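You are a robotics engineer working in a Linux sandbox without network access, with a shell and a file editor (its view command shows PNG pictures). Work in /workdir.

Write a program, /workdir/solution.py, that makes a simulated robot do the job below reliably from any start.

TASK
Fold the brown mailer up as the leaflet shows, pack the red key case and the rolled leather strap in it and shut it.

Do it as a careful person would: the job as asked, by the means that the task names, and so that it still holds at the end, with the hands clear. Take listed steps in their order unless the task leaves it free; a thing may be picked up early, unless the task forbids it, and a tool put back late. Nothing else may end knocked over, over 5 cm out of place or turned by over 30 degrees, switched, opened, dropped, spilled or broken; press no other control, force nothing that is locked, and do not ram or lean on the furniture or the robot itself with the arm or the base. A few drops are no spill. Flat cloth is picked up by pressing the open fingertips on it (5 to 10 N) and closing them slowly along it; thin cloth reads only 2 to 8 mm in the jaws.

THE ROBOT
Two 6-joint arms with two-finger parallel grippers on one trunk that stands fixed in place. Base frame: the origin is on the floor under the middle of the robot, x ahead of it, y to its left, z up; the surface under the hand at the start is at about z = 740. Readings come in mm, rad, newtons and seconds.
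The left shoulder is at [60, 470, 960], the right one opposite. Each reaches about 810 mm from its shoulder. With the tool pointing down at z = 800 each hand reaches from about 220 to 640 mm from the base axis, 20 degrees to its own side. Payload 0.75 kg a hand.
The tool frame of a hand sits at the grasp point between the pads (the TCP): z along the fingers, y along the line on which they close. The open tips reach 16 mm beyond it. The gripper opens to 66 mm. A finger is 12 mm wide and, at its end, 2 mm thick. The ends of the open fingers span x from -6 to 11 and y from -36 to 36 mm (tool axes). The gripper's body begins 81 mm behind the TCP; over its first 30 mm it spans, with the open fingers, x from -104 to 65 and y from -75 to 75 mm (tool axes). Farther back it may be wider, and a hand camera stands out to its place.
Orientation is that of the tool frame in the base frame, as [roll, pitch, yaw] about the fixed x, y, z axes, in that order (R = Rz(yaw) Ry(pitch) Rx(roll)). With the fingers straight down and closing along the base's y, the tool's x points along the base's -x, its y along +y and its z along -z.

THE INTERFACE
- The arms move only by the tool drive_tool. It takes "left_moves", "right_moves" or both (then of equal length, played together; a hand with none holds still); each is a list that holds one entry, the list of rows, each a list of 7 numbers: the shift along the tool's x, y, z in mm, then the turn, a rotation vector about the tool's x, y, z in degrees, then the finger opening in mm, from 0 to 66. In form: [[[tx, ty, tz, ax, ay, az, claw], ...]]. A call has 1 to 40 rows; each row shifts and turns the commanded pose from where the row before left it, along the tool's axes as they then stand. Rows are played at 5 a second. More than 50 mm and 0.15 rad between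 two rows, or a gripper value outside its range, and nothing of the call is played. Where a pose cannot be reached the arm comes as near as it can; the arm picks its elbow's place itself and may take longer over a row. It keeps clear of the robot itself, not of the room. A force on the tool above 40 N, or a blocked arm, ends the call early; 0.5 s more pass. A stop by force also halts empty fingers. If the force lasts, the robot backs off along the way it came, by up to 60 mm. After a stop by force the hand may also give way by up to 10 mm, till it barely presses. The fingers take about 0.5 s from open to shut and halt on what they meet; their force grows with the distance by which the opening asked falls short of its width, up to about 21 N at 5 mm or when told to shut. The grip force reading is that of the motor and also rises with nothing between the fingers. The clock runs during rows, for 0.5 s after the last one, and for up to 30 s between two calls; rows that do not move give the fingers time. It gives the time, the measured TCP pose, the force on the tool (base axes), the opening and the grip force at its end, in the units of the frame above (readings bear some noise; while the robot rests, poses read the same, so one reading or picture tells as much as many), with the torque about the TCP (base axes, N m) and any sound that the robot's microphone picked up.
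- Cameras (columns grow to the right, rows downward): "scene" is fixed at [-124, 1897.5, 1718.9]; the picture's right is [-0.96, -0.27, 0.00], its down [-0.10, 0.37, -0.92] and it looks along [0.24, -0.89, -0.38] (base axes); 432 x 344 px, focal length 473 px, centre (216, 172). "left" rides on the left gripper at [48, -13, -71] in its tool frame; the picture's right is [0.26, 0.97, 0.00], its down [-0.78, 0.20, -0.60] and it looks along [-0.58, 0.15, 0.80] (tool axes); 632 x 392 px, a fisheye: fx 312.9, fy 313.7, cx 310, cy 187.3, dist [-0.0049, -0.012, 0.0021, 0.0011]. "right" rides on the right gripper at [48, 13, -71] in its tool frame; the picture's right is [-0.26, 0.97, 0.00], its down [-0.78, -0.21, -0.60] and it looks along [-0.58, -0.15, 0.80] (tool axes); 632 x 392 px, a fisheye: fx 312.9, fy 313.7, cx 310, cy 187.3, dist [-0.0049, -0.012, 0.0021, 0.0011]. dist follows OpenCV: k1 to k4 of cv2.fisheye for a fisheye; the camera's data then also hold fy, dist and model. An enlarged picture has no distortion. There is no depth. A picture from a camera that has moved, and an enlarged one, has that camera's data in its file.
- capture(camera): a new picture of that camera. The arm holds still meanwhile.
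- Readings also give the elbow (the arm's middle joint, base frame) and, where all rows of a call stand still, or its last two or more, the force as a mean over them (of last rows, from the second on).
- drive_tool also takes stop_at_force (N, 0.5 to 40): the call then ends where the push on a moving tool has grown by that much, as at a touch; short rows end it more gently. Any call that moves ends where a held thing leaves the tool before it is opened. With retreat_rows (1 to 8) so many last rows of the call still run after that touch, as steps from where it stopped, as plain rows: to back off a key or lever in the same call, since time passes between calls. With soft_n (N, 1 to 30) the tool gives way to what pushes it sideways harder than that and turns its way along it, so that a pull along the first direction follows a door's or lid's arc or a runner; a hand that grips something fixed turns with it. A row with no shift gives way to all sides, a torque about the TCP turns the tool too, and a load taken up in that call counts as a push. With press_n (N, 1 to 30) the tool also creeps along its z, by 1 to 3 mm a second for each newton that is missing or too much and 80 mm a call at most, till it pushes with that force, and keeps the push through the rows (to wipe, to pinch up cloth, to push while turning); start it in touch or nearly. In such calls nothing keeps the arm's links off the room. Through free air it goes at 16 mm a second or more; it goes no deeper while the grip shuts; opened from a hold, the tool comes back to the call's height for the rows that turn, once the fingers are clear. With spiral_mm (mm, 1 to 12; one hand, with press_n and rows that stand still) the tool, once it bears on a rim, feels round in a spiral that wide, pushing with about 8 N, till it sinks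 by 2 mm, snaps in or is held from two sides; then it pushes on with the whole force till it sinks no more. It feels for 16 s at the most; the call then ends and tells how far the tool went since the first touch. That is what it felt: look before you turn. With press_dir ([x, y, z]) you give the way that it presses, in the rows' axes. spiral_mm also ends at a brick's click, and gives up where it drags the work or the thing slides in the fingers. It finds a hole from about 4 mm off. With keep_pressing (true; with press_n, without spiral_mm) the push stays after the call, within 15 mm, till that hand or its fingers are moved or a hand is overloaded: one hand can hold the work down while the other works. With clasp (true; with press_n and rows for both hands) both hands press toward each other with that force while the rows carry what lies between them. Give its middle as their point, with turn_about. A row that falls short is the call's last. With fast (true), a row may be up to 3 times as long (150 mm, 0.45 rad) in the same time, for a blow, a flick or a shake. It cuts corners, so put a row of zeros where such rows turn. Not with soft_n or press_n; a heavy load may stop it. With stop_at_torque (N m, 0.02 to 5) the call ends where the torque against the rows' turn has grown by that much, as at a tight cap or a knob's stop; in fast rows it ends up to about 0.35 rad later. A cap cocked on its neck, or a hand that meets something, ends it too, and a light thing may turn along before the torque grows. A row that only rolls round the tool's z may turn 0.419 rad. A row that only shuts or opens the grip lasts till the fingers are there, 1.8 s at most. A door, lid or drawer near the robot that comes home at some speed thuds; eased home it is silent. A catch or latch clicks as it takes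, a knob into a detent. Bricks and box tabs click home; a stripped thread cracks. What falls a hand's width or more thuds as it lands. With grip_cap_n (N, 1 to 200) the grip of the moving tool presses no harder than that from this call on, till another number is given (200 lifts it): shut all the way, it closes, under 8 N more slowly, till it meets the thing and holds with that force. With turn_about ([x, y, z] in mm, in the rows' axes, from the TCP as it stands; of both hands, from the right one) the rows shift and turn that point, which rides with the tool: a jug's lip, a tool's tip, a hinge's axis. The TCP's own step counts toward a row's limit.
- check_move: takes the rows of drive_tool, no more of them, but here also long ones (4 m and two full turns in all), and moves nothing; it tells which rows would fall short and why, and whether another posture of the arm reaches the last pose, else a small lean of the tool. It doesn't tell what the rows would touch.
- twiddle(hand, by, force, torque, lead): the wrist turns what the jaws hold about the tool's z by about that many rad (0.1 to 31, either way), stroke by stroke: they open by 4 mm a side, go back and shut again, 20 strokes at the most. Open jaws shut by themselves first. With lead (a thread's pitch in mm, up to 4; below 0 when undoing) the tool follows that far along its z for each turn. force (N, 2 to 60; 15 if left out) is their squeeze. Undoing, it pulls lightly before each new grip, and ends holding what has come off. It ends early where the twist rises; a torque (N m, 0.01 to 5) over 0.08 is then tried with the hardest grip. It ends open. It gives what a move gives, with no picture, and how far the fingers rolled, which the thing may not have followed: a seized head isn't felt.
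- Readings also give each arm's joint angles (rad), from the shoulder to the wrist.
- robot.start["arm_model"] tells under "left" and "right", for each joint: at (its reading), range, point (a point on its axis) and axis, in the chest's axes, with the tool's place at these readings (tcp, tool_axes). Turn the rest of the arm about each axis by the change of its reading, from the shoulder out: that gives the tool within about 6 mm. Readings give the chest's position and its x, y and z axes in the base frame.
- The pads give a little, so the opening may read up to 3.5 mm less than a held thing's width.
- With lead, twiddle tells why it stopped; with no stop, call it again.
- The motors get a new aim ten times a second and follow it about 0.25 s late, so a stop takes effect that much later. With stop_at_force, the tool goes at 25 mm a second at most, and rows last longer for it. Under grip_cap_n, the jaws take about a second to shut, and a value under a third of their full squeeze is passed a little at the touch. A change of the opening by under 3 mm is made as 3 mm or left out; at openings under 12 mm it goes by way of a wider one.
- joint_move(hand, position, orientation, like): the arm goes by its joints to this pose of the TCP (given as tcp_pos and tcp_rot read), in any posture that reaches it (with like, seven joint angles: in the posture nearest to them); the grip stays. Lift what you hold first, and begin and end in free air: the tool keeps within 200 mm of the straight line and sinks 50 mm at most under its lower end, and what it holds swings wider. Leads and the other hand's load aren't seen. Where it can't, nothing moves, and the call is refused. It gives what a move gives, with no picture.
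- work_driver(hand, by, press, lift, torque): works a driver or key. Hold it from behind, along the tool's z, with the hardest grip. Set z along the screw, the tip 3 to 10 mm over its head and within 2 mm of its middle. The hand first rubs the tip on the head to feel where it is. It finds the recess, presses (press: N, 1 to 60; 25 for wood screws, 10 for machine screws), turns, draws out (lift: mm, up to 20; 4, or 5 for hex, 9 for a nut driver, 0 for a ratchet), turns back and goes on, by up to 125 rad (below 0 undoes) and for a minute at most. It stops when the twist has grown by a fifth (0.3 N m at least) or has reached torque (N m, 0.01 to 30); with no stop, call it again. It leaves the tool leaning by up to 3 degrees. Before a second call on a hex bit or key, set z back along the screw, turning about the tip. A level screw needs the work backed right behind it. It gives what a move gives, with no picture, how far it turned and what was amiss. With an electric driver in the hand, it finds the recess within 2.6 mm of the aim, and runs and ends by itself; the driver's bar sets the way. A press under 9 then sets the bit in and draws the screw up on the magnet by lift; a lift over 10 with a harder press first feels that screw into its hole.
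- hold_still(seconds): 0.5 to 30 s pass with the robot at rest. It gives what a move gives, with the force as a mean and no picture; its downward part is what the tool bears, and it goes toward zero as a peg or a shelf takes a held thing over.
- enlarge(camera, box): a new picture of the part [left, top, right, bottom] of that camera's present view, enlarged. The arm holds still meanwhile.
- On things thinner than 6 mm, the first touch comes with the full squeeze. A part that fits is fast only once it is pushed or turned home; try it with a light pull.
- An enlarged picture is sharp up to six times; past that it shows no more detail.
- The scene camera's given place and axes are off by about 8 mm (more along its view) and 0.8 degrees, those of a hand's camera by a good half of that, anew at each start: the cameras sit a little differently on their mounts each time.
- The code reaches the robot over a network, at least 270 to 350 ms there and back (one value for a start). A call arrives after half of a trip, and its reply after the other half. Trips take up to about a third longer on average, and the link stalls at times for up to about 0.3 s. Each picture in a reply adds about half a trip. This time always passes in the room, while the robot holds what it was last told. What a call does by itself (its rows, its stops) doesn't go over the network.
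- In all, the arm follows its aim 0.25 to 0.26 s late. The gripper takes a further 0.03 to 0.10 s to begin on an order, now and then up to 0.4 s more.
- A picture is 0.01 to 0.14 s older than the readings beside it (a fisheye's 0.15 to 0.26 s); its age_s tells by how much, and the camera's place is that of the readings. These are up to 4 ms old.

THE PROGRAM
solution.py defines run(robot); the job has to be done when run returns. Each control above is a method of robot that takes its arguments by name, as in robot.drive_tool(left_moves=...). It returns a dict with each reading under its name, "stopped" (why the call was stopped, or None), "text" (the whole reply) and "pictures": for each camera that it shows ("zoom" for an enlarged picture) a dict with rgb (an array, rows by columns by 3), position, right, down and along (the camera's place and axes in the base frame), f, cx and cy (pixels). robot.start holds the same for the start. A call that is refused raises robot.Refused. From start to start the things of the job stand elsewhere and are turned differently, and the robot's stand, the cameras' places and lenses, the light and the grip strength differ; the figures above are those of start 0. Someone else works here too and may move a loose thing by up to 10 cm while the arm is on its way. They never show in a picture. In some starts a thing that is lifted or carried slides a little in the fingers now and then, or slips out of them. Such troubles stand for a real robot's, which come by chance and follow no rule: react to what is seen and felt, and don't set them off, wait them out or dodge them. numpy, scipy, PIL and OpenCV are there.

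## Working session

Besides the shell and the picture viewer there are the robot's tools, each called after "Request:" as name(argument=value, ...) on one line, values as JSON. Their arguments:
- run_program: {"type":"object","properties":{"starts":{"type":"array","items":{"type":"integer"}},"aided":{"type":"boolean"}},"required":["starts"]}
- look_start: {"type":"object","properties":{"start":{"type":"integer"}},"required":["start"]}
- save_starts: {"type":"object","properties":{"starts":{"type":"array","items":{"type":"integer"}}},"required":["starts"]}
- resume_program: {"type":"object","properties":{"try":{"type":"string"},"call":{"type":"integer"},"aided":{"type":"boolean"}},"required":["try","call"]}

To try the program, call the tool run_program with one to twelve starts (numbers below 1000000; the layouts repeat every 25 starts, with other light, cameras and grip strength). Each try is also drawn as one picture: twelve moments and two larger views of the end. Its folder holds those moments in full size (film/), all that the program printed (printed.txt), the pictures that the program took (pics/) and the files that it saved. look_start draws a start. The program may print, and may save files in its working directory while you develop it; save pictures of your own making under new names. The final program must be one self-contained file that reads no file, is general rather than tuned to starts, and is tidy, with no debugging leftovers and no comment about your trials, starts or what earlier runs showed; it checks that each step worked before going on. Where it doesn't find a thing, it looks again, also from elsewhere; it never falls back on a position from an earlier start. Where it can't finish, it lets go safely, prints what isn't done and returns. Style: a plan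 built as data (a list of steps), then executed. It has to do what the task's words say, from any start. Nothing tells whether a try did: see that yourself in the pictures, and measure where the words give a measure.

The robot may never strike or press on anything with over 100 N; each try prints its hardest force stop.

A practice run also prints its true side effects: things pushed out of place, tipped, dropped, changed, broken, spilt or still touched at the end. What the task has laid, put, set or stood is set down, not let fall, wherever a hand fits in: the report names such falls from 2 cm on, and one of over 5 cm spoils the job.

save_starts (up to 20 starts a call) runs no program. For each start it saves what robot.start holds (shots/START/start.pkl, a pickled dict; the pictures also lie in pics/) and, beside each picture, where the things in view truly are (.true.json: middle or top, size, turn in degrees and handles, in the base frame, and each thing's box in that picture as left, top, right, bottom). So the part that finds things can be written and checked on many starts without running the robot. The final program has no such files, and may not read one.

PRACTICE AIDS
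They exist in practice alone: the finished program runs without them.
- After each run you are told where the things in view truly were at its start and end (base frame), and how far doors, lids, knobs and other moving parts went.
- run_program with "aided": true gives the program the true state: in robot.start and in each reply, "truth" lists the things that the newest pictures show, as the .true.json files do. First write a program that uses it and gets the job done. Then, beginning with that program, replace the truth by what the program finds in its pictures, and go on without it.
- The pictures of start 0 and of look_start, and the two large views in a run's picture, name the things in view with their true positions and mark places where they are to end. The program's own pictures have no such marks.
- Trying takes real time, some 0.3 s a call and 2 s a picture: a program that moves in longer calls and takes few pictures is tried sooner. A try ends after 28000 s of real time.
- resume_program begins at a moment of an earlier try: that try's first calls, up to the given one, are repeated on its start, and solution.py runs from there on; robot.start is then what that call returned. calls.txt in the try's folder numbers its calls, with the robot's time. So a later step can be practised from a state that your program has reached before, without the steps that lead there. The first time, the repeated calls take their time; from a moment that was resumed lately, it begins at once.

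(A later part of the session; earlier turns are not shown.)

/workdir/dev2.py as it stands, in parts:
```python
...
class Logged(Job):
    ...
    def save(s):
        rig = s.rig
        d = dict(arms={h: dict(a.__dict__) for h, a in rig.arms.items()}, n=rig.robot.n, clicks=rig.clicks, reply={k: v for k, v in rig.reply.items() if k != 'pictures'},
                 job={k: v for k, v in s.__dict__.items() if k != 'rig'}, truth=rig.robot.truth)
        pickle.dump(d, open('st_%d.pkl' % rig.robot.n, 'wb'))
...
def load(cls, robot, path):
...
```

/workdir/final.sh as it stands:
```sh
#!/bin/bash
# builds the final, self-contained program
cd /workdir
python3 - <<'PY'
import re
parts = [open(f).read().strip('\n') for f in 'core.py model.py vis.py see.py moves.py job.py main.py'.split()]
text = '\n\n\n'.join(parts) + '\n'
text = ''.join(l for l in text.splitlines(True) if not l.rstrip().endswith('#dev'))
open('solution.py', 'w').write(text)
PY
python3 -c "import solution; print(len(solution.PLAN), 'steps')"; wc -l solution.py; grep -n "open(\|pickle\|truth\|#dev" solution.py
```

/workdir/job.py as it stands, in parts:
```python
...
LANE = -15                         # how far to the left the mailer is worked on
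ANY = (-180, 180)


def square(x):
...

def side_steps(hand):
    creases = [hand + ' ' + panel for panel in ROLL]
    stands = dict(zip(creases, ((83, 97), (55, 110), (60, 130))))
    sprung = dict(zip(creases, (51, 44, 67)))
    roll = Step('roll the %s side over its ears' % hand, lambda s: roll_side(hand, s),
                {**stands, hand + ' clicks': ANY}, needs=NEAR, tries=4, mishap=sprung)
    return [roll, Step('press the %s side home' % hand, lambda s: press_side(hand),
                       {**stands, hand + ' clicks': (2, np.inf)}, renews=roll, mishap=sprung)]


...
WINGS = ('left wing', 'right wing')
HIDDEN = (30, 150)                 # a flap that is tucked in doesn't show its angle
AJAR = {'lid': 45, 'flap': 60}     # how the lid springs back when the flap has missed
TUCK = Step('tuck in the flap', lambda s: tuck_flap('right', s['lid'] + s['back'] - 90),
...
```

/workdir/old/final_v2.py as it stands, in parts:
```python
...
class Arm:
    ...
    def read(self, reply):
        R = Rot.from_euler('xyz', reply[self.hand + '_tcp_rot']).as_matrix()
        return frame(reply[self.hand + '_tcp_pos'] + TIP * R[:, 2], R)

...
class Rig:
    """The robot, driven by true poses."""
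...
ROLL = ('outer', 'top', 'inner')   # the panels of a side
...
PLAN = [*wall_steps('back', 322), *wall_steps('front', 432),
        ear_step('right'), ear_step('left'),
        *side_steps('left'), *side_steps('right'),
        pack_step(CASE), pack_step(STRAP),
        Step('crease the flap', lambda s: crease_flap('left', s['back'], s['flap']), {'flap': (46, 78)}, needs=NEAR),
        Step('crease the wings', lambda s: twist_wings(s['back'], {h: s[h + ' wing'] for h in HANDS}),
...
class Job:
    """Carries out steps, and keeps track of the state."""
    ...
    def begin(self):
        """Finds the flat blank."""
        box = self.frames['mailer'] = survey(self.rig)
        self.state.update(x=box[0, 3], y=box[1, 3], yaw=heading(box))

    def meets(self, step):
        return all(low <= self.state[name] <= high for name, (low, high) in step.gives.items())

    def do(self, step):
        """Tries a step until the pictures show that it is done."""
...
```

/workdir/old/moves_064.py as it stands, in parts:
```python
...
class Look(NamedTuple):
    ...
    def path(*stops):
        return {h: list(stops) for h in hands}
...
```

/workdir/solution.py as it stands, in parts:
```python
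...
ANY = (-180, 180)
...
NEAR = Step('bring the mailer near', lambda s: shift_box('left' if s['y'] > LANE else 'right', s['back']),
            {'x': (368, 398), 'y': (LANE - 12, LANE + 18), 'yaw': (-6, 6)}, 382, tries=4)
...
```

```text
truly, at the start (base frame, mm): brown mailer middle [332.0, -81.0, 741.0], turned -86.0 degrees; red key case middle [400.0, -377.0, 748.0], turned -122.0 degrees; brown mailer inside top [336.0, -81.0, 743.0], turned -86.0 degrees; rolled leather strap middle [370.0, 283.0, 751.0], turned -90.0 degrees; brown mailer right inner wall middle [344.0, -270.0, 741.0], turned to 0.0 degrees (shut 90.0, open 0.0); brown mailer right wall top middle [342.0, -235.0, 741.0], turned to 0.0 degrees (shut 90.0, open 0.0); brown mailer right outer wall middle [339.0, -201.0, 741.0], turned to -0.0 degrees (shut 90.0, open 0.0); brown mailer right back ear middle [423.0, -184.0, 741.0], turned to 0.0 degrees (shut 90.0, open 0.0); brown mailer right lid wing middle [507.0, -170.0, 741.0], turned to 0.0 degrees (shut 90.0, open 0.0); brown mailer right front ear middle [255.0, -195.0, 741.0], turned to -0.0 degrees (shut 90.0, open 0.0); brown mailer back wall middle [417.0, -75.0, 741.0], turned to -0.0 degrees (shut 90.0, open 0.0); brown mailer lid middle [501.0, -70.0, 741.0], turned to -0.0 degrees (shut 90.0, open 0.0); brown mailer left outer wall middle [324.0, 39.0, 741.0], turned to -0.0 degrees (shut 90.0, open 0.0); brown mailer left wall top middle [322.0, 74.0, 741.0], turned to 0.0 degrees (shut 90.0, open 0.0); brown mailer front wall middle [247.0, -86.0, 741.0], turned to 0.0 degrees (shut 90.0, open 0.0); brown mailer left front ear middle [241.0, 22.0, 741.0], turned to -0.0 degrees (shut 90.0, open 0.0)
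truly, at the end (base frame, mm): brown mailer right wall top middle [377.0, -97.0, 804.0], turned to 93.3 degrees (shut 90.0, open 0.0); brown mailer left wall top middle [380.0, 73.0, 804.0], turned to 92.7 degrees (shut 90.0, open 0.0); brown mailer right outer wall middle [377.0, -101.0, 773.0], turned to 89.6 degrees (shut 90.0, open 0.0); brown mailer right lid wing middle [379.0, -88.0, 779.0], turned to 93.6 degrees (shut 90.0, open 0.0); brown mailer right inner wall middle [377.0, -93.0, 773.0], turned to 86.1 degrees (shut 90.0, open 0.0); brown mailer left outer wall middle [380.0, 76.0, 773.0], turned to 89.6 degrees (shut 90.0, open 0.0); brown mailer left lid wing middle [381.0, 64.0, 779.0], turned to 93.0 degrees (shut 90.0, open 0.0); brown mailer left inner wall middle [380.0, 69.0, 773.0], turned to 86.6 degrees (shut 90.0, open 0.0); brown mailer lid middle [379.0, -12.0, 802.0], turned to 91.3 degrees (shut 90.0, open 0.0); brown mailer front wall middle [324.0, -11.0, 773.0], turned to 89.2 degrees (shut 90.0, open 0.0)
truly, parts that move: brown mailer right inner wall turns from 90 (shut) to 0 (open) degrees: 0 at the start, 0 to 110.3 on the way, 86.1 at the end; brown mailer right wall top turns from 90 (shut) to 0 (open) degrees: 0 at the start, 0 to 99.3 on the way, 93.3 at the end; brown mailer right outer wall turns from 90 (shut) to 0 (open) degrees: -0 at the start, -0.1 to 90.5 on the way, 89.6 at the end; brown mailer right back ear turns from 90 (shut) to 0 (open) degrees: 0 at the start, -37.6 to 172 on the way, 89.5 at the end; brown mailer right lid wing turns from 90 (shut) to 0 (open) degrees: 0 at the start, 0 to 172 on the way, 93.6 at the end; brown mailer right front ear turns from 90 (shut) to 0 (open) degrees: -0 at the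 start, -37.4 to 172 on the way, 89.5 at the end; brown mailer back wall turns from 90 (shut) to 0 (open) degrees: -0 at the start, -0 to 150.1 on the way, 91.1 at the end; brown mailer lid turns from 90 (shut) to 0 (open) degrees: -0 at the start, -1.4 to 91.4 on the way, 91.3 at the end
The mailer is folded, packed and shut.

start 83002: the program ran to its end; ended at 1000 s after 442 calls; force stops 0; side effects: none; picture: runs/077_start83002/film.png
truly, at the start (base frame, mm): brown mailer middle [348.0, -114.0, 741.0], turned -110.0 degrees; red key case middle [342.0, -438.0, 748.0], turned 87.0 degrees; brown mailer inside top [352.0, -115.0, 743.0], turned -110.0 degrees; rolled leather strap middle [370.0, 283.0, 751.0], turned -90.0 degrees; brown mailer left front ear middle [307.0, 17.0, 741.0], turned to -0.0 degrees (shut 90.0, open 0.0); brown mailer left outer wall middle [390.0, -2.0, 741.0], turned to -0.0 degrees (shut 90.0, open 0.0); brown mailer front wall middle [268.0, -84.0, 741.0], turned to 0.0 degrees (shut 90.0, open 0.0); brown mailer left wall top middle [402.0, 31.0, 741.0], turned to 0.0 degrees (shut 90.0, open 0.0); brown mailer left inner wall middle [414.0, 63.0, 741.0], turned to 0.0 degrees (shut 90.0, open 0.0); brown mailer left back ear middle [465.0, -41.0, 741.0], turned to 0.0 degrees (shut 90.0, open 0.0); brown mailer right lid wing middle [472.0, -267.0, 741.0], turned to 0.0 degrees (shut 90.0, open 0.0); brown mailer back wall middle [428.0, -144.0, 741.0], turned to -0.0 degrees (shut 90.0, open 0.0); brown mailer right front ear middle [231.0, -187.0, 741.0], turned to -0.0 degrees (shut 90.0, open 0.0); brown mailer right back ear middle [389.0, -245.0, 741.0], turned to 0.0 degrees (shut 90.0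, open 0.0); brown mailer right inner wall middle [282.0, -291.0, 741.0], turned to 0.0 degrees (shut 90.0, open 0.0); brown mailer right outer wall middle [306.0, -226.0, 741.0], turned to -0.0 degrees (shut 90.0, open 0.0)
truly, at the end (base frame, mm): brown mailer right wall top middle [387.0, -87.0, 804.0], turned to 93.3 degrees (shut 90.0, open 0.0); brown mailer left wall top middle [383.0, 83.0, 804.0], turned to 92.2 degrees (shut 90.0, open 0.0); brown mailer right outer wall middle [387.0, -91.0, 773.0], turned to 89.6 degrees (shut 90.0, open 0.0); brown mailer left outer wall middle [383.0, 86.0, 773.0], turned to 89.6 degrees (shut 90.0, open 0.0); brown mailer right lid wing middle [388.0, -80.0, 779.0], turned to 89.0 degrees (shut 90.0, open 0.0); brown mailer right inner wall middle [386.0, -84.0, 773.0], turned to 86.0 degrees (shut 90.0, open 0.0); brown mailer left lid wing middle [384.0, 73.0, 779.0], turned to 94.0 degrees (shut 90.0, open 0.0); brown mailer left inner wall middle [383.0, 79.0, 773.0], turned to 87.2 degrees (shut 90.0, open 0.0); brown mailer front wall middle [330.0, -4.0, 773.0], turned to 89.3 degrees (shut 90.0, open 0.0); brown mailer lid middle [385.0, -2.0, 802.0], turned to 91.4 degrees (shut 90.0, open 0.0); brown mailer back wall middle [438.0, -1.0, 773.0], turned to 91.1 degrees (shut 90.0, open 0.0)
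truly, parts that move: brown mailer left front ear turns from 90 (shut) to 0 (open) degrees: -0 at the start, -37.2 to 172 on the way, 89.5 at the end; brown mailer left outer wall turns from 90 (shut) to 0 (open) degrees: -0 at the start, -0 to 90.5 on the way, 89.6 at the end; brown mailer front wall turns from 90 (shut) to 0 (open) degrees: 0 at the start, 0 to 150.1 on the way, 89.3 at the end; brown mailer left wall top turns from 90 (shut) to 0 (open) degrees: 0 at the start, 0 to 94.2 on the way, 92.2 at the end; brown mailer left inner wall turns from 90 (shut) to 0 (open) degrees: 0 at the start, 0 to 114.6 on the way, 87.2 at the end; brown mailer left back ear turns from 90 (shut) to 0 (open) degrees: 0 at the start, -37.2 to 172 on the way, 89.5 at the end; brown mailer right lid wing turns from 90 (shut) to 0 (open) degrees: 0 at the start, 0 to 165.9 on the way, 89 at the end; brown mailer back wall turns from 90 (shut) to 0 (open) degrees: -0 at the start, -0 to 150.1 on the way, 91.1 at the end
The mailer is folded, packed and shut.

start 194016: the program ran to its end; ended at 1006 s after 450 calls; force stops 1, the hardest at 40 N; side effects: none; picture: runs/077_start194016/film.png
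truly, at the start (base frame, mm): brown mailer middle [367.0, -99.0, 741.0], turned -127.0 degrees; red key case middle [331.0, -417.0, 748.0], turned 5.0 degrees; brown mailer inside top [370.0, -101.0, 743.0], turned -127.0 degrees; rolled leather strap middle [370.0, 283.0, 751.0], turned -90.0 degrees; brown mailer left front ear middle [364.0, 38.0, 741.0], turned to -0.0 degrees (shut 90.0, open 0.0); brown mailer left outer wall middle [439.0, -3.0, 741.0], turned to -0.0 degrees (shut 90.0, open 0.0); brown mailer left wall top middle [460.0, 25.0, 741.0], turned to 0.0 degrees (shut 90.0, open 0.0); brown mailer front wall middle [299.0, -48.0, 741.0], turned to 0.0 degrees (shut 90.0, open 0.0); brown mailer left inner wall middle [480.0, 53.0, 741.0], turned to 0.0 degrees (shut 90.0, open 0.0); brown mailer right back ear middle [370.0, -236.0, 741.0], turned to 0.0 degrees (shut 90.0, open 0.0); brown mailer right outer wall middle [296.0, -195.0, 741.0], turned to -0.0 degrees (shut 90.0, open 0.0); brown mailer right wall top middle [275.0, -223.0, 741.0], turned to 0.0 degrees (shut 90.0, open 0.0); brown mailer right inner wall middle [254.0, -251.0, 741.0], turned to 0.0 degrees (shut 90.0, open 0.0); brown mailer right lid wing middle [444.0, -281.0, 741.0], turned to 0.0 degrees (shut 90.0, open 0.0); brown mailer back wall middle [436.0, -150.0, 741.0], turned to -0.0 degrees (shut 90.0, open 0.0); brown mailer left back ear middle [500.0, -62.0, 741.0], turned to 0.0 degrees (shut 90.0, open 0.0)
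truly, at the end (base frame, mm): brown mailer middle [375.0, -17.0, 741.0], turned -91.0 degrees; red key case middle [331.0, -417.0, 748.0], turned 5.0 degrees; brown mailer inside top [379.0, -17.0, 743.0], turned -91.0 degrees; rolled leather strap middle [370.0, 283.0, 751.0], turned -90.0 degrees; brown mailer right lid wing middle [428.0, -118.0, 857.0], turned to 0.5 degrees (shut 90.0, open 0.0); brown mailer right wall top middle [373.0, -102.0, 805.0], turned to 88.9 degrees (shut 90.0, open 0.0); brown mailer left lid wing middle [432.0, 82.0, 857.0], turned to 1.0 degrees (shut 90.0, open 0.0); brown mailer left wall top middle [376.0, 69.0, 804.0], turned to 90.8 degrees (shut 90.0, open 0.0); brown mailer right outer wall middle [372.0, -105.0, 773.0], turned to 89.6 degrees (shut 90.0, open 0.0); brown mailer left outer wall middle [377.0, 72.0, 773.0], turned to 89.6 degrees (shut 90.0, open 0.0); brown mailer right inner wall middle [373.0, -98.0, 774.0], turned to 90.4 degrees (shut 90.0, open 0.0); brown mailer left inner wall middle [376.0, 65.0, 773.0], turned to 88.6 degrees (shut 90.0, open 0.0); brown mailer tuck flap middle [432.0, -18.0, 937.0], turned to -0.0 degrees (shut 90.0, open 0.0); brown mailer front wall middle [320.0, -15.0, 773.0], turned to 89.2 degrees (shut 90.0, open 0.0); brown mailer lid middle [430.0, -18.0, 857.0], turned to -0.7 degrees (shut 90.0, open 0.0); brown mailer back wall middle [429.0, -18.0, 773.0], turned to 89.6 degrees (shut 90.0, open 0.0)
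truly, parts that move: brown mailer left front ear turns from 90 (shut) to 0 (open) degrees: -0 at the start, -36.7 to 172 on the way, 89.5 at the end; brown mailer left outer wall turns from 90 (shut) to 0 (open) degrees: -0 at the start, -0 to 90.5 on the way, 89.6 at the end; brown mailer left wall top turns from 90 (shut) to 0 (open) degrees: 0 at the start, 0 to 94.2 on the way, 90.8 at the end; brown mailer front wall turns from 90 (shut) to 0 (open) degrees: 0 at the start, 0 to 149.5 on the way, 89.2 at the end; brown mailer left inner wall turns from 90 (shut) to 0 (open) degrees: 0 at the start, 0 to 112.3 on the way, 88.6 at the end; brown mailer right back ear turns from 90 (shut) to 0 (open) degrees: 0 at the start, -36.9 to 172 on the way, 89.5 at the end; brown mailer right outer wall turns from 90 (shut) to 0 (open) degrees: -0 at the start, -0 to 90.5 on the way, 89.6 at the end; brown mailer right wall top turns from 90 (shut) to 0 (open) degrees: 0 at the start, 0 to 99.3 on the way, 88.9 at the end
lay the blank square: not done yet
press the right side home: not done yet
roll the right side over its ears: not done yet
roll the right side over its ears: the arm was stopped: stopped in row 1 (right hand): the force on the tool passed its limit at 40 N (the readings are from after the stop); the commanded pose is now the measured one
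roll the right side over its ears: not done yet
roll the right side over its ears: not done yet
roll the right side over its ears: not done yet
Stopped: cannot roll the right side over its ears. Not done: press the right side home; pack the key case; pack the leather strap; crease the flap; crease the wings; fold in the wings; tuck in the flap; press the lid home.

start 405017: the program ran to its end; ended at 1018 s after 450 calls; force stops 0; side effects: none; picture: runs/077_start405017/film.png
truly, at the start (base frame, mm): brown mailer middle [402.0, -122.0, 741.0], turned -109.0 degrees; red key case middle [422.0, -403.0, 748.0], turned -108.0 degrees; brown mailer inside top [406.0, -124.0, 743.0], turned -109.0 degrees; rolled leather strap middle [420.0, 283.0, 751.0], turned -90.0 degrees; brown mailer left front ear middle [358.0, 8.0, 741.0], turned to -0.0 degrees (shut 90.0, open 0.0); brown mailer left inner wall middle [464.0, 57.0, 741.0], turned to 0.0 degrees (shut 90.0, open 0.0); brown mailer left wall top middle [453.0, 24.0, 741.0], turned to 0.0 degrees (shut 90.0, open 0.0); brown mailer left outer wall middle [441.0, -9.0, 741.0], turned to -0.0 degrees (shut 90.0, open 0.0); brown mailer right wall top middle [352.0, -269.0, 741.0], turned to 0.0 degrees (shut 90.0, open 0.0); brown mailer right outer wall middle [363.0, -236.0, 741.0], turned to -0.0 degrees (shut 90.0, open 0.0); brown mailer right back ear middle [446.0, -252.0, 741.0], turned to 0.0 degrees (shut 90.0, open 0.0); brown mailer right inner wall middle [341.0, -301.0, 741.0], turned to 0.0 degrees (shut 90.0, open 0.0); brown mailer front wall middle [322.0, -94.0, 741.0], turned to 0.0 degrees (shut 90.0, open 0.0); brown mailer right lid wing middle [530.0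, -272.0, 741.0], turned to 0.0 degrees (shut 90.0, open 0.0); brown mailer right front ear middle [287.0, -198.0, 741.0], turned to -0.0 degrees (shut 90.0, open 0.0); brown mailer back wall middle [483.0, -150.0, 741.0], turned to -0.0 degrees (shut 90.0, open 0.0)
truly, at the end (base frame, mm): brown mailer middle [377.0, -17.0, 741.0], turned -88.0 degrees; brown mailer right wall top middle [380.0, -102.0, 804.0], turned to 93.1 degrees (shut 90.0, open 0.0); brown mailer left wall top middle [374.0, 69.0, 804.0], turned to 91.9 degrees (shut 90.0, open 0.0); brown mailer right outer wall middle [380.0, -105.0, 773.0], turned to 89.6 degrees (shut 90.0, open 0.0); brown mailer left outer wall middle [374.0, 72.0, 773.0], turned to 89.6 degrees (shut 90.0, open 0.0); brown mailer right lid wing middle [381.0, -92.0, 779.0], turned to 93.2 degrees (shut 90.0, open 0.0); brown mailer right inner wall middle [380.0, -98.0, 773.0], turned to 86.3 degrees (shut 90.0, open 0.0); brown mailer left lid wing middle [376.0, 60.0, 779.0], turned to 92.3 degrees (shut 90.0, open 0.0); brown mailer left inner wall middle [375.0, 65.0, 773.0], turned to 87.4 degrees (shut 90.0, open 0.0); brown mailer front wall middle [323.0, -18.0, 773.0], turned to 89.2 degrees (shut 90.0, open 0.0); brown mailer lid middle [377.0, -17.0, 802.0], turned to 91.3 degrees (shut 90.0, open 0.0)
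truly, parts that move: brown mailer left front ear turns from 90 (shut) to 0 (open) degrees: -0 at the start, -37.4 to 172 on the way, 89.5 at the end; brown mailer left inner wall turns from 90 (shut) to 0 (open) degrees: 0 at the start, 0 to 115.7 on the way, 87.4 at the end; brown mailer left wall top turns from 90 (shut) to 0 (open) degrees: 0 at the start, 0 to 94.1 on the way, 91.9 at the end; brown mailer left outer wall turns from 90 (shut) to 0 (open) degrees: -0 at the start, -0 to 90.5 on the way, 89.6 at the end; brown mailer right wall top turns from 90 (shut) to 0 (open) degrees: 0 at the start, 0 to 99.2 on the way, 93.1 at the end; brown mailer right outer wall turns from 90 (shut) to 0 (open) degrees: -0 at the start, -0.1 to 90.5 on the way, 89.6 at the end; brown mailer right back ear turns from 90 (shut) to 0 (open) degrees: 0 at the start, -37.2 to 172 on the way, 89.5 at the end; brown mailer right inner wall turns from 90 (shut) to 0 (open) degrees: 0 at the start, 0 to 110.7 on the way, 86.3 at the end
lift the left back ear: not done yet
The mailer is folded, packed and shut.

start 716007: the program ran to its end; ended at 1051 s after 460 calls; force stops 0; side effects: none; picture: runs/077_start716007/film.png
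truly, at the start (base frame, mm): brown mailer middle [345.0, -129.0, 741.0], turned -123.0 degrees; red key case middle [355.0, -436.0, 748.0], turned 169.0 degrees; brown mailer inside top [348.0, -131.0, 743.0], turned -123.0 degrees; rolled leather strap middle [370.0, 283.0, 751.0], turned -90.0 degrees; brown mailer right lid wing middle [431.0, -306.0, 741.0], turned to 0.0 degrees (shut 90.0, open 0.0); brown mailer right back ear middle [355.0, -266.0, 741.0], turned to 0.0 degrees (shut 90.0, open 0.0); brown mailer left front ear middle [335.0, 8.0, 741.0], turned to -0.0 degrees (shut 90.0, open 0.0); brown mailer left wall top middle [430.0, 0.0, 741.0], turned to 0.0 degrees (shut 90.0, open 0.0); brown mailer left outer wall middle [411.0, -29.0, 741.0], turned to -0.0 degrees (shut 90.0, open 0.0); brown mailer left inner wall middle [449.0, 29.0, 741.0], turned to 0.0 degrees (shut 90.0, open 0.0); brown mailer right wall top middle [260.0, -258.0, 741.0], turned to 0.0 degrees (shut 90.0, open 0.0); brown mailer right outer wall middle [279.0, -229.0, 741.0], turned to -0.0 degrees (shut 90.0, open 0.0); brown mailer lid middle [487.0, -223.0, 741.0], turned to -0.0 degrees (shut 90.0, open 0.0); brown mailer right inner wall middle [241.0, -287.0, 741.0], turned to 0.0 degrees (shut 90.0, open 0.0); brown mailer back wall middle [417.0, -176.0, 741.0], turned to -0.0 degrees (shut 90.0, open 0.0); brown mailer front wall middle [274.0, -82.0, 741.0], turned to 0.0 degrees (shut 90.0, open 0.0)
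truly, at the end (base frame, mm): brown mailer right wall top middle [375.0, -97.0, 804.0], turned to 93.4 degrees (shut 90.0, open 0.0); brown mailer left wall top middle [382.0, 73.0, 804.0], turned to 92.3 degrees (shut 90.0, open 0.0); brown mailer right outer wall middle [375.0, -100.0, 773.0], turned to 89.6 degrees (shut 90.0, open 0.0); brown mailer right lid wing middle [377.0, -88.0, 779.0], turned to 92.0 degrees (shut 90.0, open 0.0); brown mailer right inner wall middle [375.0, -93.0, 773.0], turned to 85.9 degrees (shut 90.0, open 0.0); brown mailer left outer wall middle [382.0, 77.0, 773.0], turned to 89.6 degrees (shut 90.0, open 0.0); brown mailer left lid wing middle [383.0, 64.0, 779.0], turned to 92.2 degrees (shut 90.0, open 0.0); brown mailer left inner wall middle [382.0, 69.0, 773.0], turned to 87.0 degrees (shut 90.0, open 0.0); brown mailer lid middle [379.0, -12.0, 802.0], turned to 91.3 degrees (shut 90.0, open 0.0); brown mailer front wall middle [324.0, -10.0, 773.0], turned to 89.2 degrees (shut 90.0, open 0.0)
truly, parts that move: brown mailer right lid wing turns from 90 (shut) to 0 (open) degrees: 0 at the start, -0.2 to 171.7 on the way, 92 at the end; brown mailer right back ear turns from 90 (shut) to 0 (open) degrees: 0 at the start, -37.9 to 172 on the way, 89.5 at the end; brown mailer left front ear turns from 90 (shut) to 0 (open) degrees: -0 at the start, -37.6 to 172 on the way, 89.5 at the end; brown mailer left wall top turns from 90 (shut) to 0 (open) degrees: 0 at the start, 0 to 94.2 on the way, 92.3 at the end; brown mailer left outer wall turns from 90 (shut) to 0 (open) degrees: -0 at the start, -0.1 to 90.5 on the way, 89.6 at the end; brown mailer left inner wall turns from 90 (shut) to 0 (open) degrees: 0 at the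 start, 0 to 111.8 on the way, 87 at the end; brown mailer right wall top turns from 90 (shut) to 0 (open) degrees: 0 at the start, -0.1 to 99.3 on the way, 93.4 at the end; brown mailer right outer wall turns from 90 (shut) to 0 (open) degrees: -0 at the start, -0.1 to 90.5 on the way, 89.6 at the end
pack the leather strap: cannot see the leather strap on the table
pack the leather strap: not done yet
The mailer is folded, packed and shut.

start 927023: the program ran to its end; ended at 856 s after 386 calls; force stops 1, the hardest at 40 N; side effects: none; picture: runs/077_start927023/film.png
truly, at the start (base frame, mm): brown mailer middle [344.0, -90.0, 741.0], turned -76.0 degrees; red key case middle [363.0, -431.0, 748.0], turned -175.0 degrees; brown mailer inside top [347.0, -89.0, 743.0], turned -76.0 degrees; rolled leather strap middle [370.0, 283.0, 751.0], turned -90.0 degrees; brown mailer right inner wall middle [389.0, -274.0, 741.0], turned to 0.0 degrees (shut 90.0, open 0.0); brown mailer left wall top middle [306.0, 60.0, 741.0], turned to 0.0 degrees (shut 90.0, open 0.0); brown mailer left outer wall middle [315.0, 26.0, 741.0], turned to -0.0 degrees (shut 90.0, open 0.0); brown mailer left inner wall middle [298.0, 94.0, 741.0], turned to 0.0 degrees (shut 90.0, open 0.0); brown mailer right wall top middle [381.0, -240.0, 741.0], turned to 0.0 degrees (shut 90.0, open 0.0); brown mailer left back ear middle [399.0, 36.0, 741.0], turned to 0.0 degrees (shut 90.0, open 0.0); brown mailer right outer wall middle [372.0, -207.0, 741.0], turned to -0.0 degrees (shut 90.0, open 0.0); brown mailer left front ear middle [236.0, -5.0, 741.0], turned to -0.0 degrees (shut 90.0, open 0.0); brown mailer right front ear middle [288.0,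 -216.0, 741.0], turned to -0.0 degrees (shut 90.0, open 0.0); brown mailer left lid wing middle [484.0, 48.0, 741.0], turned to 0.0 degrees (shut 90.0, open 0.0); brown mailer right back ear middle [451.0, -175.0, 741.0], turned to 0.0 degrees (shut 90.0, open 0.0); brown mailer back wall middle [427.0, -70.0, 741.0], turned to -0.0 degrees (shut 90.0, open 0.0)
truly, at the end (base frame, mm): brown mailer middle [370.0, -14.0, 741.0], turned -90.0 degrees; red key case middle [363.0, -431.0, 748.0], turned -175.0 degrees; brown mailer inside top [374.0, -14.0, 743.0], turned -90.0 degrees; rolled leather strap middle [370.0, 283.0, 751.0], turned -90.0 degrees; brown mailer right lid wing middle [424.0, -115.0, 857.0], turned to 0.1 degrees (shut 90.0, open 0.0); brown mailer left lid wing middle [426.0, 86.0, 857.0], turned to 0.0 degrees (shut 90.0, open 0.0); brown mailer left wall top middle [370.0, 71.0, 804.0], turned to 92.6 degrees (shut 90.0, open 0.0); brown mailer right front ear middle [338.0, -97.0, 772.0], turned to 93.2 degrees (shut 90.0, open 0.0); brown mailer right inner wall middle [368.0, -203.0, 742.0], turned to -0.0 degrees (shut 90.0, open 0.0); brown mailer right wall top middle [368.0, -169.0, 742.0], turned to 0.0 degrees (shut 90.0, open 0.0); brown mailer left outer wall middle [371.0, 75.0, 773.0], turned to 89.6 degrees (shut 90.0, open 0.0); brown mailer left inner wall middle [370.0, 67.0, 773.0], turned to 86.8 degrees (shut 90.0, open 0.0); brown mailer right outer wall middle [369.0, -134.0, 742.0], turned to 0.1 degrees (shut 90.0, open 0.0); brown mailer right back ear middle [400.0, -98.0, 772.0], turned to 93.3 degrees (shut 90.0, open 0.0); brown mailer tuck flap middle [426.0, -14.0, 937.0], turned to -0.0 degrees (shut 90.0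, open 0.0); brown mailer front wall middle [315.0, -13.0, 773.0], turned to 87.8 degrees (shut 90.0, open 0.0)
truly, parts that move: brown mailer right inner wall turns from 90 (shut) to 0 (open) degrees: 0 at the start, 0 to 0 on the way, -0 at the end; brown mailer left wall top turns from 90 (shut) to 0 (open) degrees: 0 at the start, 0 to 94.3 on the way, 92.6 at the end; brown mailer left outer wall turns from 90 (shut) to 0 (open) degrees: -0 at the start, -0 to 90.5 on the way, 89.6 at the end; brown mailer left inner wall turns from 90 (shut) to 0 (open) degrees: 0 at the start, 0 to 111.4 on the way, 86.8 at the end; brown mailer right wall top turns from 90 (shut) to 0 (open) degrees: 0 at the start, 0 to 0.1 on the way, 0 at the end; brown mailer left back ear turns from 90 (shut) to 0 (open) degrees: 0 at the start, -36.7 to 172 on the way, 89.5 at the end; brown mailer right outer wall turns from 90 (shut) to 0 (open) degrees: -0 at the start, -0 to 5.2 on the way, 0.1 at the end; brown mailer left front ear turns from 90 (shut) to 0 (open) degrees: -0 at the start, -37.2 to 172 on the way, 89.5 at the end
press the left side home: not done yet
roll the left side over its ears: the arm was stopped: stopped in row 2 (left hand): the force on the tool passed its limit at 40 N (the readings are from after the stop); the commanded pose is now the measured one
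roll the left side over its ears: not done yet
roll the left side over its ears: not done yet
roll the left side over its ears: not done yet
roll the left side over its ears: not done yet
Stopped: cannot roll the left side over its ears. Not done: press the left side home; roll the right side over its ears; press the right side home; pack the key case; pack the leather strap; crease the flap; crease the wings; fold in the wings; tuck in the flap; press the lid home.
```

```bash
cd /workdir
cat > mt.py <<'EOF'
import sys, glob, json, numpy as np
from PIL import Image, ImageDraw
def crop(path, point, half=85, size=255):
    j = json.load(open(path[:-4] + '.json')); im = Image.open(path).convert('RGB')
    X = np.array([j['right'], j['down'], j['along']]) @ (np.array(point) - j['position'])
    r = np.hypot(*X[:2]); a = np.arctan2(r, X[2])
    u, v = j['cx'] + j['f'] * a * X[0] / r, j['cy'] + j['f'] * a * X[1] / r
    t = im.crop((int(u - half), int(v - half), int(u + half), int(v + half))).resize((size, size), Image.LANCZOS).rotate(180)
    ImageDraw.Draw(t).text((3, 3), path.split('start')[1], fill='red'); return t
rows = []
for d in sys.argv[1:]:
    for side in ('left', 'right'):
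        P = sorted(glob.glob('runs/%s/pics/*_%s.png' % (d, side)))[-6:-1]
        rows.append([crop(p, (375, -15, 775)) for p in P])
M = Image.new('RGB', (255 * 5, 255 * len(rows)))
for i, r in enumerate(rows):
    for k, t in enumerate(r): M.paste(t, (255 * k, 255 * i))
M.save('/tmp/mt.png')
EOF
python3 mt.py 077_start194016 077_start927023
```

```text
(no output)
```

View /tmp/mt.png

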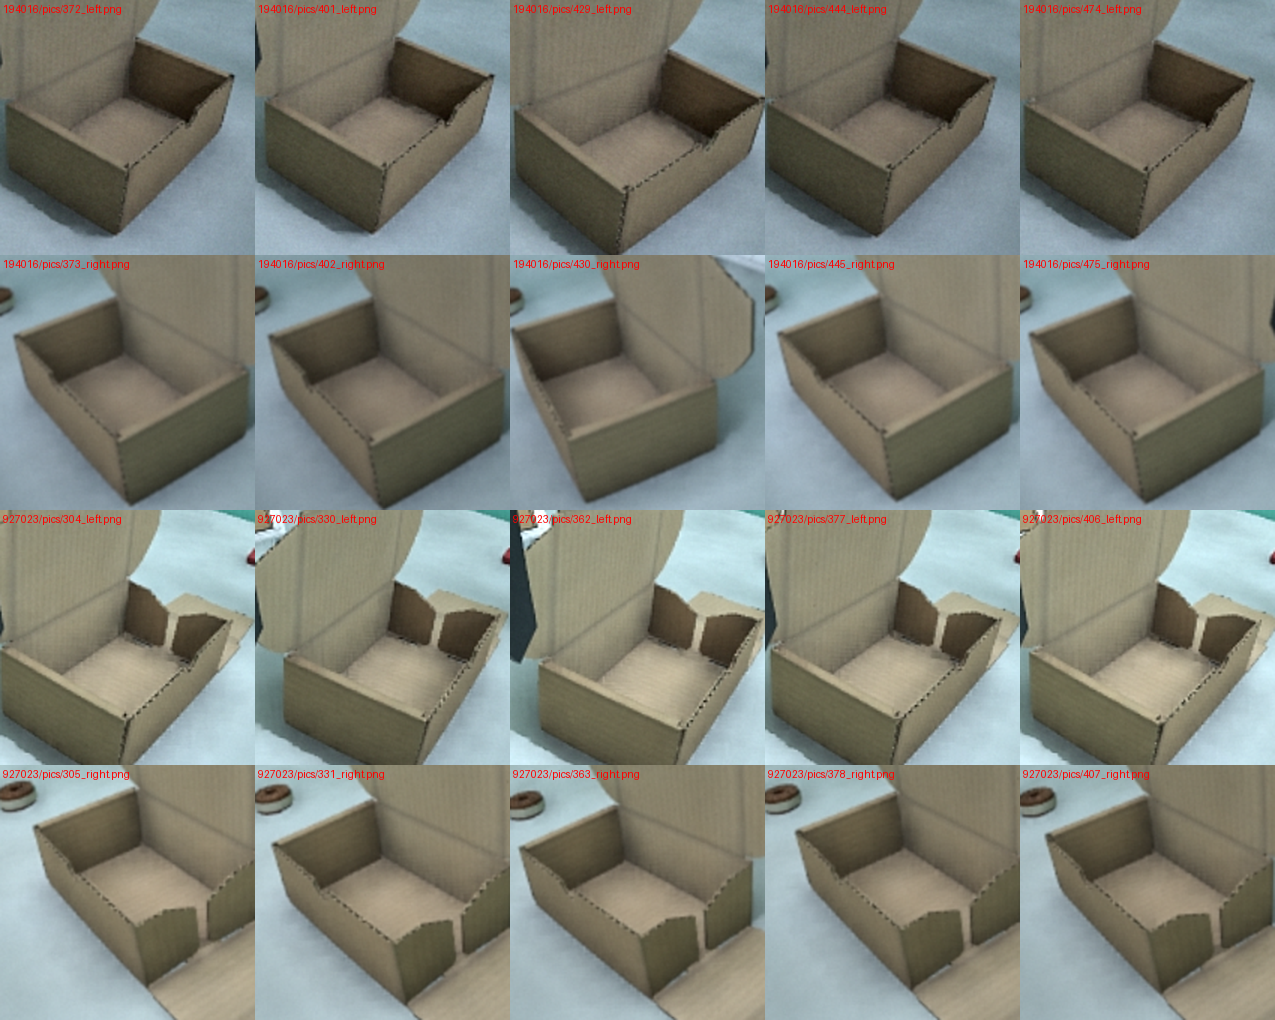

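```bash
cd /workdir && cat kin.py | head -60; ls shots | head -30 | tr '\n' ' '
```

```text
"""dry kinematic check of move lists: least joint margin and least wrist pitch per step"""
import pickle
exec(open('/workdir/core.py').read()); exec(open('/workdir/model.py').read()); exec(open('/workdir/vis.py').read()); exec(open('/workdir/see.py').read()); exec(open('/workdir/moves.py').read()); exec(open('/workdir/job.py').read())
np.set_printoptions(precision=1, suppress=True, linewidth=220)
START = pickle.load(open('/workdir/shots/13/start.pkl', 'rb'))
class Fake:
    start=START
class Dry(Rig):
    def play(s, stops, rest):
        for h,way in stops.items():
            a=s.arms[h]
            for q,w in way:
                s.rec.append((s.k,h,s.kind,Arm.margin(q),abs(q[4]),np.abs(q-a.joints).max(),q)); a.joints=q; a.width=w
    def true_up(s,*h): pass
    def push_on(s,*h): pass
    def go_by_joints(s,h,q): s.arms[h].joints=q
class DryDoer(Job):
    def done(s,k,move): pass
def dry(moves,box,goal=None,frames={},offs=0,rng=None):
    rig=Dry(Fake); D=DryDoer(rig); D.frames={'mailer':box,'expected':frame(box[:3,3]),'table':frame((0,0,740)),'goal':box if goal is None else goal,**frames}; rig.rec=[]; rig.k=-1; rig.kind='travel'
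    if offs:
        for a in rig.arms.values(): a.offsets=rng.normal(size=6)*[.5,.5,.5,2.5,2.5,2.5]
    D.perform([WATCH_POSTS[0]]); rig.rec=[]
    for k,m in enumerate(moves):
        if not isinstance(m,Move): continue
        rig.k=k; rig.kind=m.kind
        if m.kind=='travel': rig.travel({h:D.ahead(h,moves[k:]) for h in m.paths})
        else: rig.follow({h:placed(D.frames[m.on],h,p) for h,p in m.paths.items()},m.pace)
    R=rig.rec; W=[r for r in R if r[2]!='travel']
    a=min(R,key=lambda r:r[3]); b=min(W,key=lambda r:r[4]); c=max(W,key=lambda r:r[5])
    return 'margin %d@%d%s%s pitch %d@%d%s step %d@%d%s'%(a[3],a[0],a[1][0],a[6].round().astype(int) if a[3]<8 else '',b[4],b[0],b[1][0],c[5],c[0],c[1][0]), R
0 1 10 11 12 13 14 15 16 17 18 19 2 20 21 22 23 24 3 4 5 6 7 8 9 
```

```bash
cd /workdir && cat > rp.py <<'EOF'
"""replays the pictures of an unaided try through the program's vision; usage: rp.py source.py run_dir..."""
import sys, pickle, glob, json, os
from PIL import Image
exec(open(sys.argv[1]).read())
np.set_printoptions(precision=1, suppress=True, linewidth=220)
class Out(Exception): pass
class Fake:
    def __init__(s, d):
        s.start = pickle.load(open('/workdir/shots/%d/start.pkl' % (int(d.split('start')[1]) % 25), 'rb'))
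        s.files = [f for f in sorted(glob.glob('runs/%s/pics/*.png' % d)) if not os.path.basename(f).startswith('000') and 'scene' not in f]
    def capture(s, camera):
        if not s.files or camera not in s.files[0]: raise Out(str(s.files[:1]))
        s.last = f = s.files.pop(0); p = json.load(open(f[:-4] + '.json')); p['rgb'] = np.array(Image.open(f).convert('RGB'))
        return {'pictures': {camera: p}}
class Dry(Rig):
    def play(s, stops, rest):
        for h, way in stops.items():
            for q, w in way: s.arms[h].joints = q; s.arms[h].width = w
    def true_up(s, *h): pass
    def push_on(s, *h): pass
    def learn(s, *h): pass
    def go_by_joints(s, h, q): s.arms[h].joints = q
    def picture(s, hand):
        v = Rig.picture(s, hand); v.file = s.robot.last; s.views = getattr(s, 'views', [])[-1:] + [v]; return v
def pack(view):
    return dict(file=view.file, arm=dict(view.arm.__dict__))
class Replay(Job):
    def perform(s, moves): Job.perform(s, [m._replace(holds=()) if isinstance(m, Move) else m for m in moves])
    def let_go(s): pass
    def look(s, step):
        before = dict(s.state); s.rig.clicks = 2
        Job.look(s, step)
        s.rec.append(dict(step=step.name, before=before, state=dict(s.state), views=[pack(v) for v in s.rig.views], ok=s.meets(step)))
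for d in sys.argv[2:]:
    job = Replay(Dry(Fake(d))); job.rec = []
    import io, contextlib
    with contextlib.redirect_stdout(io.StringIO()) as out:
        try:
            job.begin()
            for step in PLAN: job.do(step)
        except (Out, Trouble) as e: print('ENDED', e)
    pickle.dump(job.rec, open('runs/%s/replay.pkl' % d, 'wb'))
    o = d[3:] + ' '
    for r in job.rec:
        if ' side ' in r['step']:
            h = 'left' if 'left' in r['step'] else 'right'
            o += '%s%s(%d %d %d)%s ' % (r['step'][0], h[0], *[round(r['state'][h + ' ' + p]) for p in ROLL], '' if r['ok'] else '!')
    print(o, 'END' if 'ENDED' in out.getvalue() else '', flush=True)
EOF
export OMP_NUM_THREADS=1 OPENBLAS_NUM_THREADS=1; time (python3 rp.py old/final_v2.py 077_start194016 & python3 rp.py old/final_v2.py 077_start927023; wait)
```

```text
_start927023 rl(88 101 77) pl(89 102 76) rr(20 -36 0)! rr(20 238 95)!  END
_start194016 rl(87 92 91) pl(87 88 95) rr(87 116 55)! rr(87 121 56)! rr(87 120 56)! rr(87 118 48)!  END
real	0m46.953s
user	1m26.612s
sys	0m1.850s
```

```bash
cd /workdir && cat runs/0[6-7]*/log.txt | grep -o "'heard[^']*'" | sed -E 's/[0-9]+\.[0-9]+/N/g' | sort | uniq -c | sort -rn | head -12; python3 - <<'EOF'
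import glob, re
for f in sorted(glob.glob('runs/06[89]*/log.txt') + glob.glob('runs/074*/log.txt')):
    o = ''
    for l in open(f):
        m = re.match(r'== (\d+) (roll|press the [lr][ei][fg])', l)
        if l.startswith('=='): on = bool(m); o += (' ' + m.group(2)[0] + m.group(1) + ':') if m else ''
        elif o and on:
            if 'heard' in l: o += 'c' * l.count('click') + ','
            if l.startswith('  SEE'): o += '[' + ' '.join(re.findall(r'[LR](?:outer|top|inner) (-?\d+/-?\d+)', l)) + ']'
            if l.startswith('  BAD'): o += '!'
    print(f[5:-8].replace('_start', '/'), o)
EOF
```

```text
     60 'heard: click, click'
      6 'heard: thud'
068/34 
069/25  r8: p9:[84/93 93/86] r10:cc,[84/92 88/90 74/83 95/96] p11:[84/92 81/94 86/86]
069/26  r8:
069/27  r8: p9:cc,[89/93 87/86] r10:cc,[87/90 85/82 83/97] p11:[93/94 87/86]
069/28  r8: p9:[86/93 95/86] r10:cc,[86/93 95/86 88/90 83/84 84/95] p11:[86/93 95/86 85/94]
069/29  r8:
069/30  r8: p9:[86/94 93/86] r10:cc,[86/93 93/87 89/90 78/83 88/96] p11:[86/93 93/87 80/93 95/86]
069/31  r8: p9:[84/93 91/86] r10:cc,[84/93 86/90 80/87 84/92] p11:[84/93 82/94 89/86]
069/32  r8: p9:cc,[80/93 96/86] r10:cc,[80/93 96/87 88/90 82/83 88/96] p11:[80/93 96/87 90/94 80/86]
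069/38  r8: p9:[84/93 95/86] r10:cc,[84/93 95/86 88/90 82/87 86/92] p11:[84/93 95/86 87/94 80/86]
069/40  r8: p9:[82/93 94/86] r10:cc,[82/93 94/86 88/90 83/89 85/90] p11:[82/93 94/86 88/94]
069/41  r8: p9:[81/93 96/86] r10:cc,[81/93 96/87 88/90 83/85 86/94] p11:[81/93 96/87 86/94 80/86]
069/42  r8: p9:[79/93 95/86] r10:cc,[79/93 95/87 88/90 83/87 87/92] p11:[79/93 95/87 88/94 83/86]
074/43  r8: p9:cc,[80/93 95/86] r10:cc,[80/92 95/87 88/90 88/82 83/97] p11:[80/92 95/87 78/86]
074/44  r8: p9:cc,[80/93 95/86] r10:cc,[80/92 95/87 88/90 77/82 91/98] p11:[80/92 95/87 88/94 92/86]
074/46  r8: p9:cc,[82/93 95/86] r10:cc,[82/92 95/87 88/90 82/85 95/94] p11:[82/92 95/87 82/94 96/86]
074/47  r8: p9:[83/94 95/86] r10:cc,[83/93 95/86 88/90 79/88 89/92] p11:[83/93 95/86 81/94 102/86]
074/48  r8: p9:[86/93] r10:cc,[86/93 88/90 83/86 89/93] p11:[86/93 87/94]
074/49  r8: p9:cc,[93/86] r10:cc,[88/90 82/83 86/96] p11:[89/94 81/86]
074/51  r8: p9:cc,[72/93 104/86] r10:cc,[72/92 104/87 88/90 82/88 89/92] p11:[72/92 104/87 83/93 96/86]
074/54  r8: p9:cc,[79/93 103/86] r10:cc,[79/93 103/87 88/90 77/84 92/95] p11:[79/93 103/87 84/94 85/86]
074/66  r8: p9:[82/93 95/86] r10:cc,[82/93 95/86 88/90 78/84 88/96] p11:[82/93 95/86 84/94]
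```

```bash
cd /workdir && cat > /tmp/ed.py <<'EOF'
def sub(path, old, new):
    s = open(path).read()
    assert s.count(old) == 1, (path, old, s.count(old))
    open(path, 'w').write(s.replace(old, new))
sub('job.py', '''ANY = (-180, 180)
''', '''ANY = (-180, 180)
HIDDEN = (0, 180)                  # the range for a right angle that hardly shows in pictures
''')
sub('job.py', '''HIDDEN = (30, 150)                 # a flap that is tucked in doesn't show its angle
''', '')
sub('job.py', '''def side_steps(hand):
''', '''def side_steps(hand):
    """A side stays upright only while its inner wall holds; its two tabs click as they go home."""
''')
sub('job.py', "((83, 97), (55, 110), (60, 130))", "((80, 100), HIDDEN, HIDDEN)")
sub('job.py', "renews=roll, mishap=sprung)]", "tries=4, renews=roll, mishap=sprung)]")
EOF
python3 /tmp/ed.py && ./final.sh && cp solution.py /tmp/v3.py
export OMP_NUM_THREADS=1 OPENBLAS_NUM_THREADS=1; D=$(cd runs; ls -d 077_* 075_* 076_*); A=$(echo "$D" | awk 'NR%2'); B=$(echo "$D" | awk 'NR%2==0'); (python3 rp.py /tmp/v3.py $A > /tmp/rpa.txt 2>&1 & python3 rp.py /tmp/v3.py $B > /tmp/rpb.txt 2>&1; wait); echo done
```

```text
19 steps
1455 solution.py
done
```

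```bash
cd /workdir && cat /tmp/rpa.txt /tmp/rpb.txt | grep "END\|!" | cut -c1-150; cat > mg.py <<'EOF'
import glob, pickle, collections, sys
exec(open('/workdir/solution.py').read())
steps = {s.name: s for s in PLAN + [NEAR]}
V = collections.defaultdict(list)
for f in glob.glob('runs/%s*/replay.pkl' % sys.argv[1]):
    for r in pickle.load(open(f, 'rb')):
        if r['step'] not in steps: continue
        if not r['ok']: print('  bad', f[5:-11], r['step'], {k: round(r['state'][k]) for k in steps[r['step']].gives}); break
        for k, g in steps[r['step']].gives.items():
            if g != ANY and g[0] != g[1] and 'clicks' not in k: V[(re.sub('left |right |back |front ', '', r['step']) if 'wall' not in r['step'] else r['step'], re.sub('left |right ', '', k), g)].append(r['state'][k])
for (s, k, g), v in V.items(): print('%-24s %-10s %-10s n%-3d %s' % (s[:24], k, g, len(v), np.percentile(v, [0, 5, 50, 95, 100]).round().astype(int)))
EOF
python3 mg.py 07
```

```text
  bad 077_start927023 roll the right side over its ears {'right outer': 20, 'right top': -36, 'right inner': 0, 'right clicks': 2}
  bad 077_start194016 roll the right side over its ears {'right outer': 87, 'right top': 116, 'right inner': 55, 'right clicks': 2}
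lift the ear             back ear   (28, 60)   n4   [40 40 43 44 44]
raise the back wall      back       (66, 100)  n2   [78 78 78 79 79]
lift the ear             front ear  (28, 60)   n4   [41 41 44 45 45]
raise the front wall     front      (66, 100)  n2   [78 78 79 80 80]
fold in the ears         back ear   (80, 110)  n4   [91 91 92 92 92]
fold in the ears         front ear  (80, 110)  n4   [93 93 94 96 96]
bring the mailer near    x          (368, 398) n2   [382 382 382 383 383]
bring the mailer near    y          (-27, 3)   n2   [-17 -16 -16 -15 -15]
bring the mailer near    yaw        (-6, 6)    n2   [-1 -1 -1 -1 -1]
roll the side over its e outer      (80, 100)  n2   [87 87 88 88 88]
roll the side over its e top        (0, 180)   n2   [ 92  92  96 100 101]
roll the side over its e inner      (0, 180)   n2   [77 78 84 90 91]
press the side home      outer      (80, 100)  n2   [87 87 88 89 89]
press the side home      top        (0, 180)   n2   [ 88  89  95 101 102]
press the side home      inner      (0, 180)   n2   [76 77 86 94 95]
```

```bash
cd /workdir && tail -5 /tmp/rpa.txt | cut -c1-200; ls runs | grep -c "^07[567]_"
```

```text
Traceback (most recent call last):
  File "/workdir/rp.py", line 4, in <module>
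    exec(open(sys.argv[1]).read())
         ~~~~^^^^^^^^^^^^^
FileNotFoundError: [Errno 2] No such file or directory: '/tmp/v3.py'
36
```

```bash
cd /workdir && echo true >> final.sh && ./final.sh && cp solution.py /tmp/v3.py; awk 'length > 120 {print FILENAME": "FNR": "$0}' solution.py; export OMP_NUM_THREADS=1 OPENBLAS_NUM_THREADS=1; D=$(cd runs; ls -d 077_* 075_* 076_*); A=$(echo "$D" | awk 'NR%2'); B=$(echo "$D" | awk 'NR%2==0'); (python3 rp.py /tmp/v3.py $A > /tmp/rpa.txt 2>&1 & python3 rp.py /tmp/v3.py $B > /tmp/rpb.txt 2>&1; wait); echo done
```

```text
19 steps
1455 solution.py
Still running in the background as job /tmp/bash_jobs.1000/37b272b00049 (pid 13548).
```

```bash
cd /workdir && cat /tmp/rpa.txt /tmp/rpb.txt | grep "END\|!" | cut -c2-110; python3 mg.py 07 | cut -c1-150
```

```text
start104 rl(91 49 63) pl(90 91 90) rr(-7 8 4)!  END
start120 rl(91 80 97) pl(87 91 90) rr(90 73 92) pr(90 88 90)  END
start124 rl(-1 8 -4)! rl(90 72 106) pl(90 72 105) rr(87 84 83) pr(88 90 83)  
start105 rl(0 0 0)! rl(90 83 95) pl(89 81 95) rr(88 89 78) pr(88 88 78)  
start111 rl(89 90 90) pl(89 91 90) rr(9 -9 -6)! rr(88 86 88) pr(88 90 87)  
start194016 rl(88 80 100) pl(87 81 100) rr(87 120 48) pr(86 122 46)  END
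start927023 rl(88 101 77) pl(89 102 76) rr(20 -36 0)! rr(23 -40 0)!  END
  bad 075_start111 roll the right side over its ears {'right outer': 9, 'right top': -9, 'right inner': -6, 'right clicks': 2}
  bad 076_start119 pack the key case {'key case': 0}
  bad 077_start124 roll the left side over its ears {'left outer': -1, 'left top': 8, 'left inner': -4, 'left clicks': 2}
  bad 075_start105 roll the left side over its ears {'left outer': 0, 'left top': 0, 'left inner': 0, 'left clicks': 2}
  bad 077_start405017 lift the left back ear {'left back ear': 10}
  bad 075_start102 tuck in the flap {'lid': 65, 'flap': 100}
  bad 075_start104 roll the right side over its ears {'right outer': -7, 'right top': 8, 'right inner': 4, 'right clicks': 2}
  bad 076_start120 crease the wings {'left wing': 92, 'right wing': 94}
  bad 077_start927023 roll the right side over its ears {'right outer': 20, 'right top': -36, 'right inner': 0, 'right clicks': 2}
  bad 077_start716007 pack the leather strap {'leather strap': 0}
lift the ear             back ear   (28, 60)   n70  [40 40 43 44 45]
raise the back wall      back       (66, 100)  n35  [77 77 78 78 79]
lift the ear             front ear  (28, 60)   n70  [38 40 44 47 47]
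raise the front wall     front      (66, 100)  n35  [77 78 79 80 81]
fold in the ears         back ear   (80, 110)  n70  [90 91 93 95 96]
fold in the ears         front ear  (80, 110)  n70  [90 91 93 96 97]
bring the mailer near    x          (368, 398) n36  [378 378 382 384 385]
bring the mailer near    y          (-27, 3)   n36  [-19 -17 -15 -13 -12]
bring the mailer near    yaw        (-6, 6)    n36  [-2 -2  0  1  1]
roll the side over its e outer      (80, 100)  n63  [87 87 89 90 91]
roll the side over its e top        (0, 180)   n63  [ 49  76  86  93 120]
roll the side over its e inner      (0, 180)   n63  [ 48  76  90  98 100]
press the side home      outer      (80, 100)  n63  [86 87 89 90 91]
press the side home      top        (0, 180)   n63  [ 80  82  88  95 122]
press the side home      inner      (0, 180)   n63  [ 16  76  90  97 100]
crease the flap          flap       (46, 78)   n27  [62 62 63 64 65]
crease the wings         wing       (38, 72)   n52  [51 52 55 59 60]
fold in the wings        wing       (84, 108)  n52  [ 89  91  95  97 101]
tuck in the flap         lid        (70, 98)   n25  [73 74 91 93 94]
tuck in the flap         flap       (0, 180)   n25  [ 84  85  90 103 116]
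press the lid home       lid        (87, 98)   n25  [91 91 92 93 94]
press the lid home       flap       (0, 180)   n25  [ 84  84  90  94 108]
```

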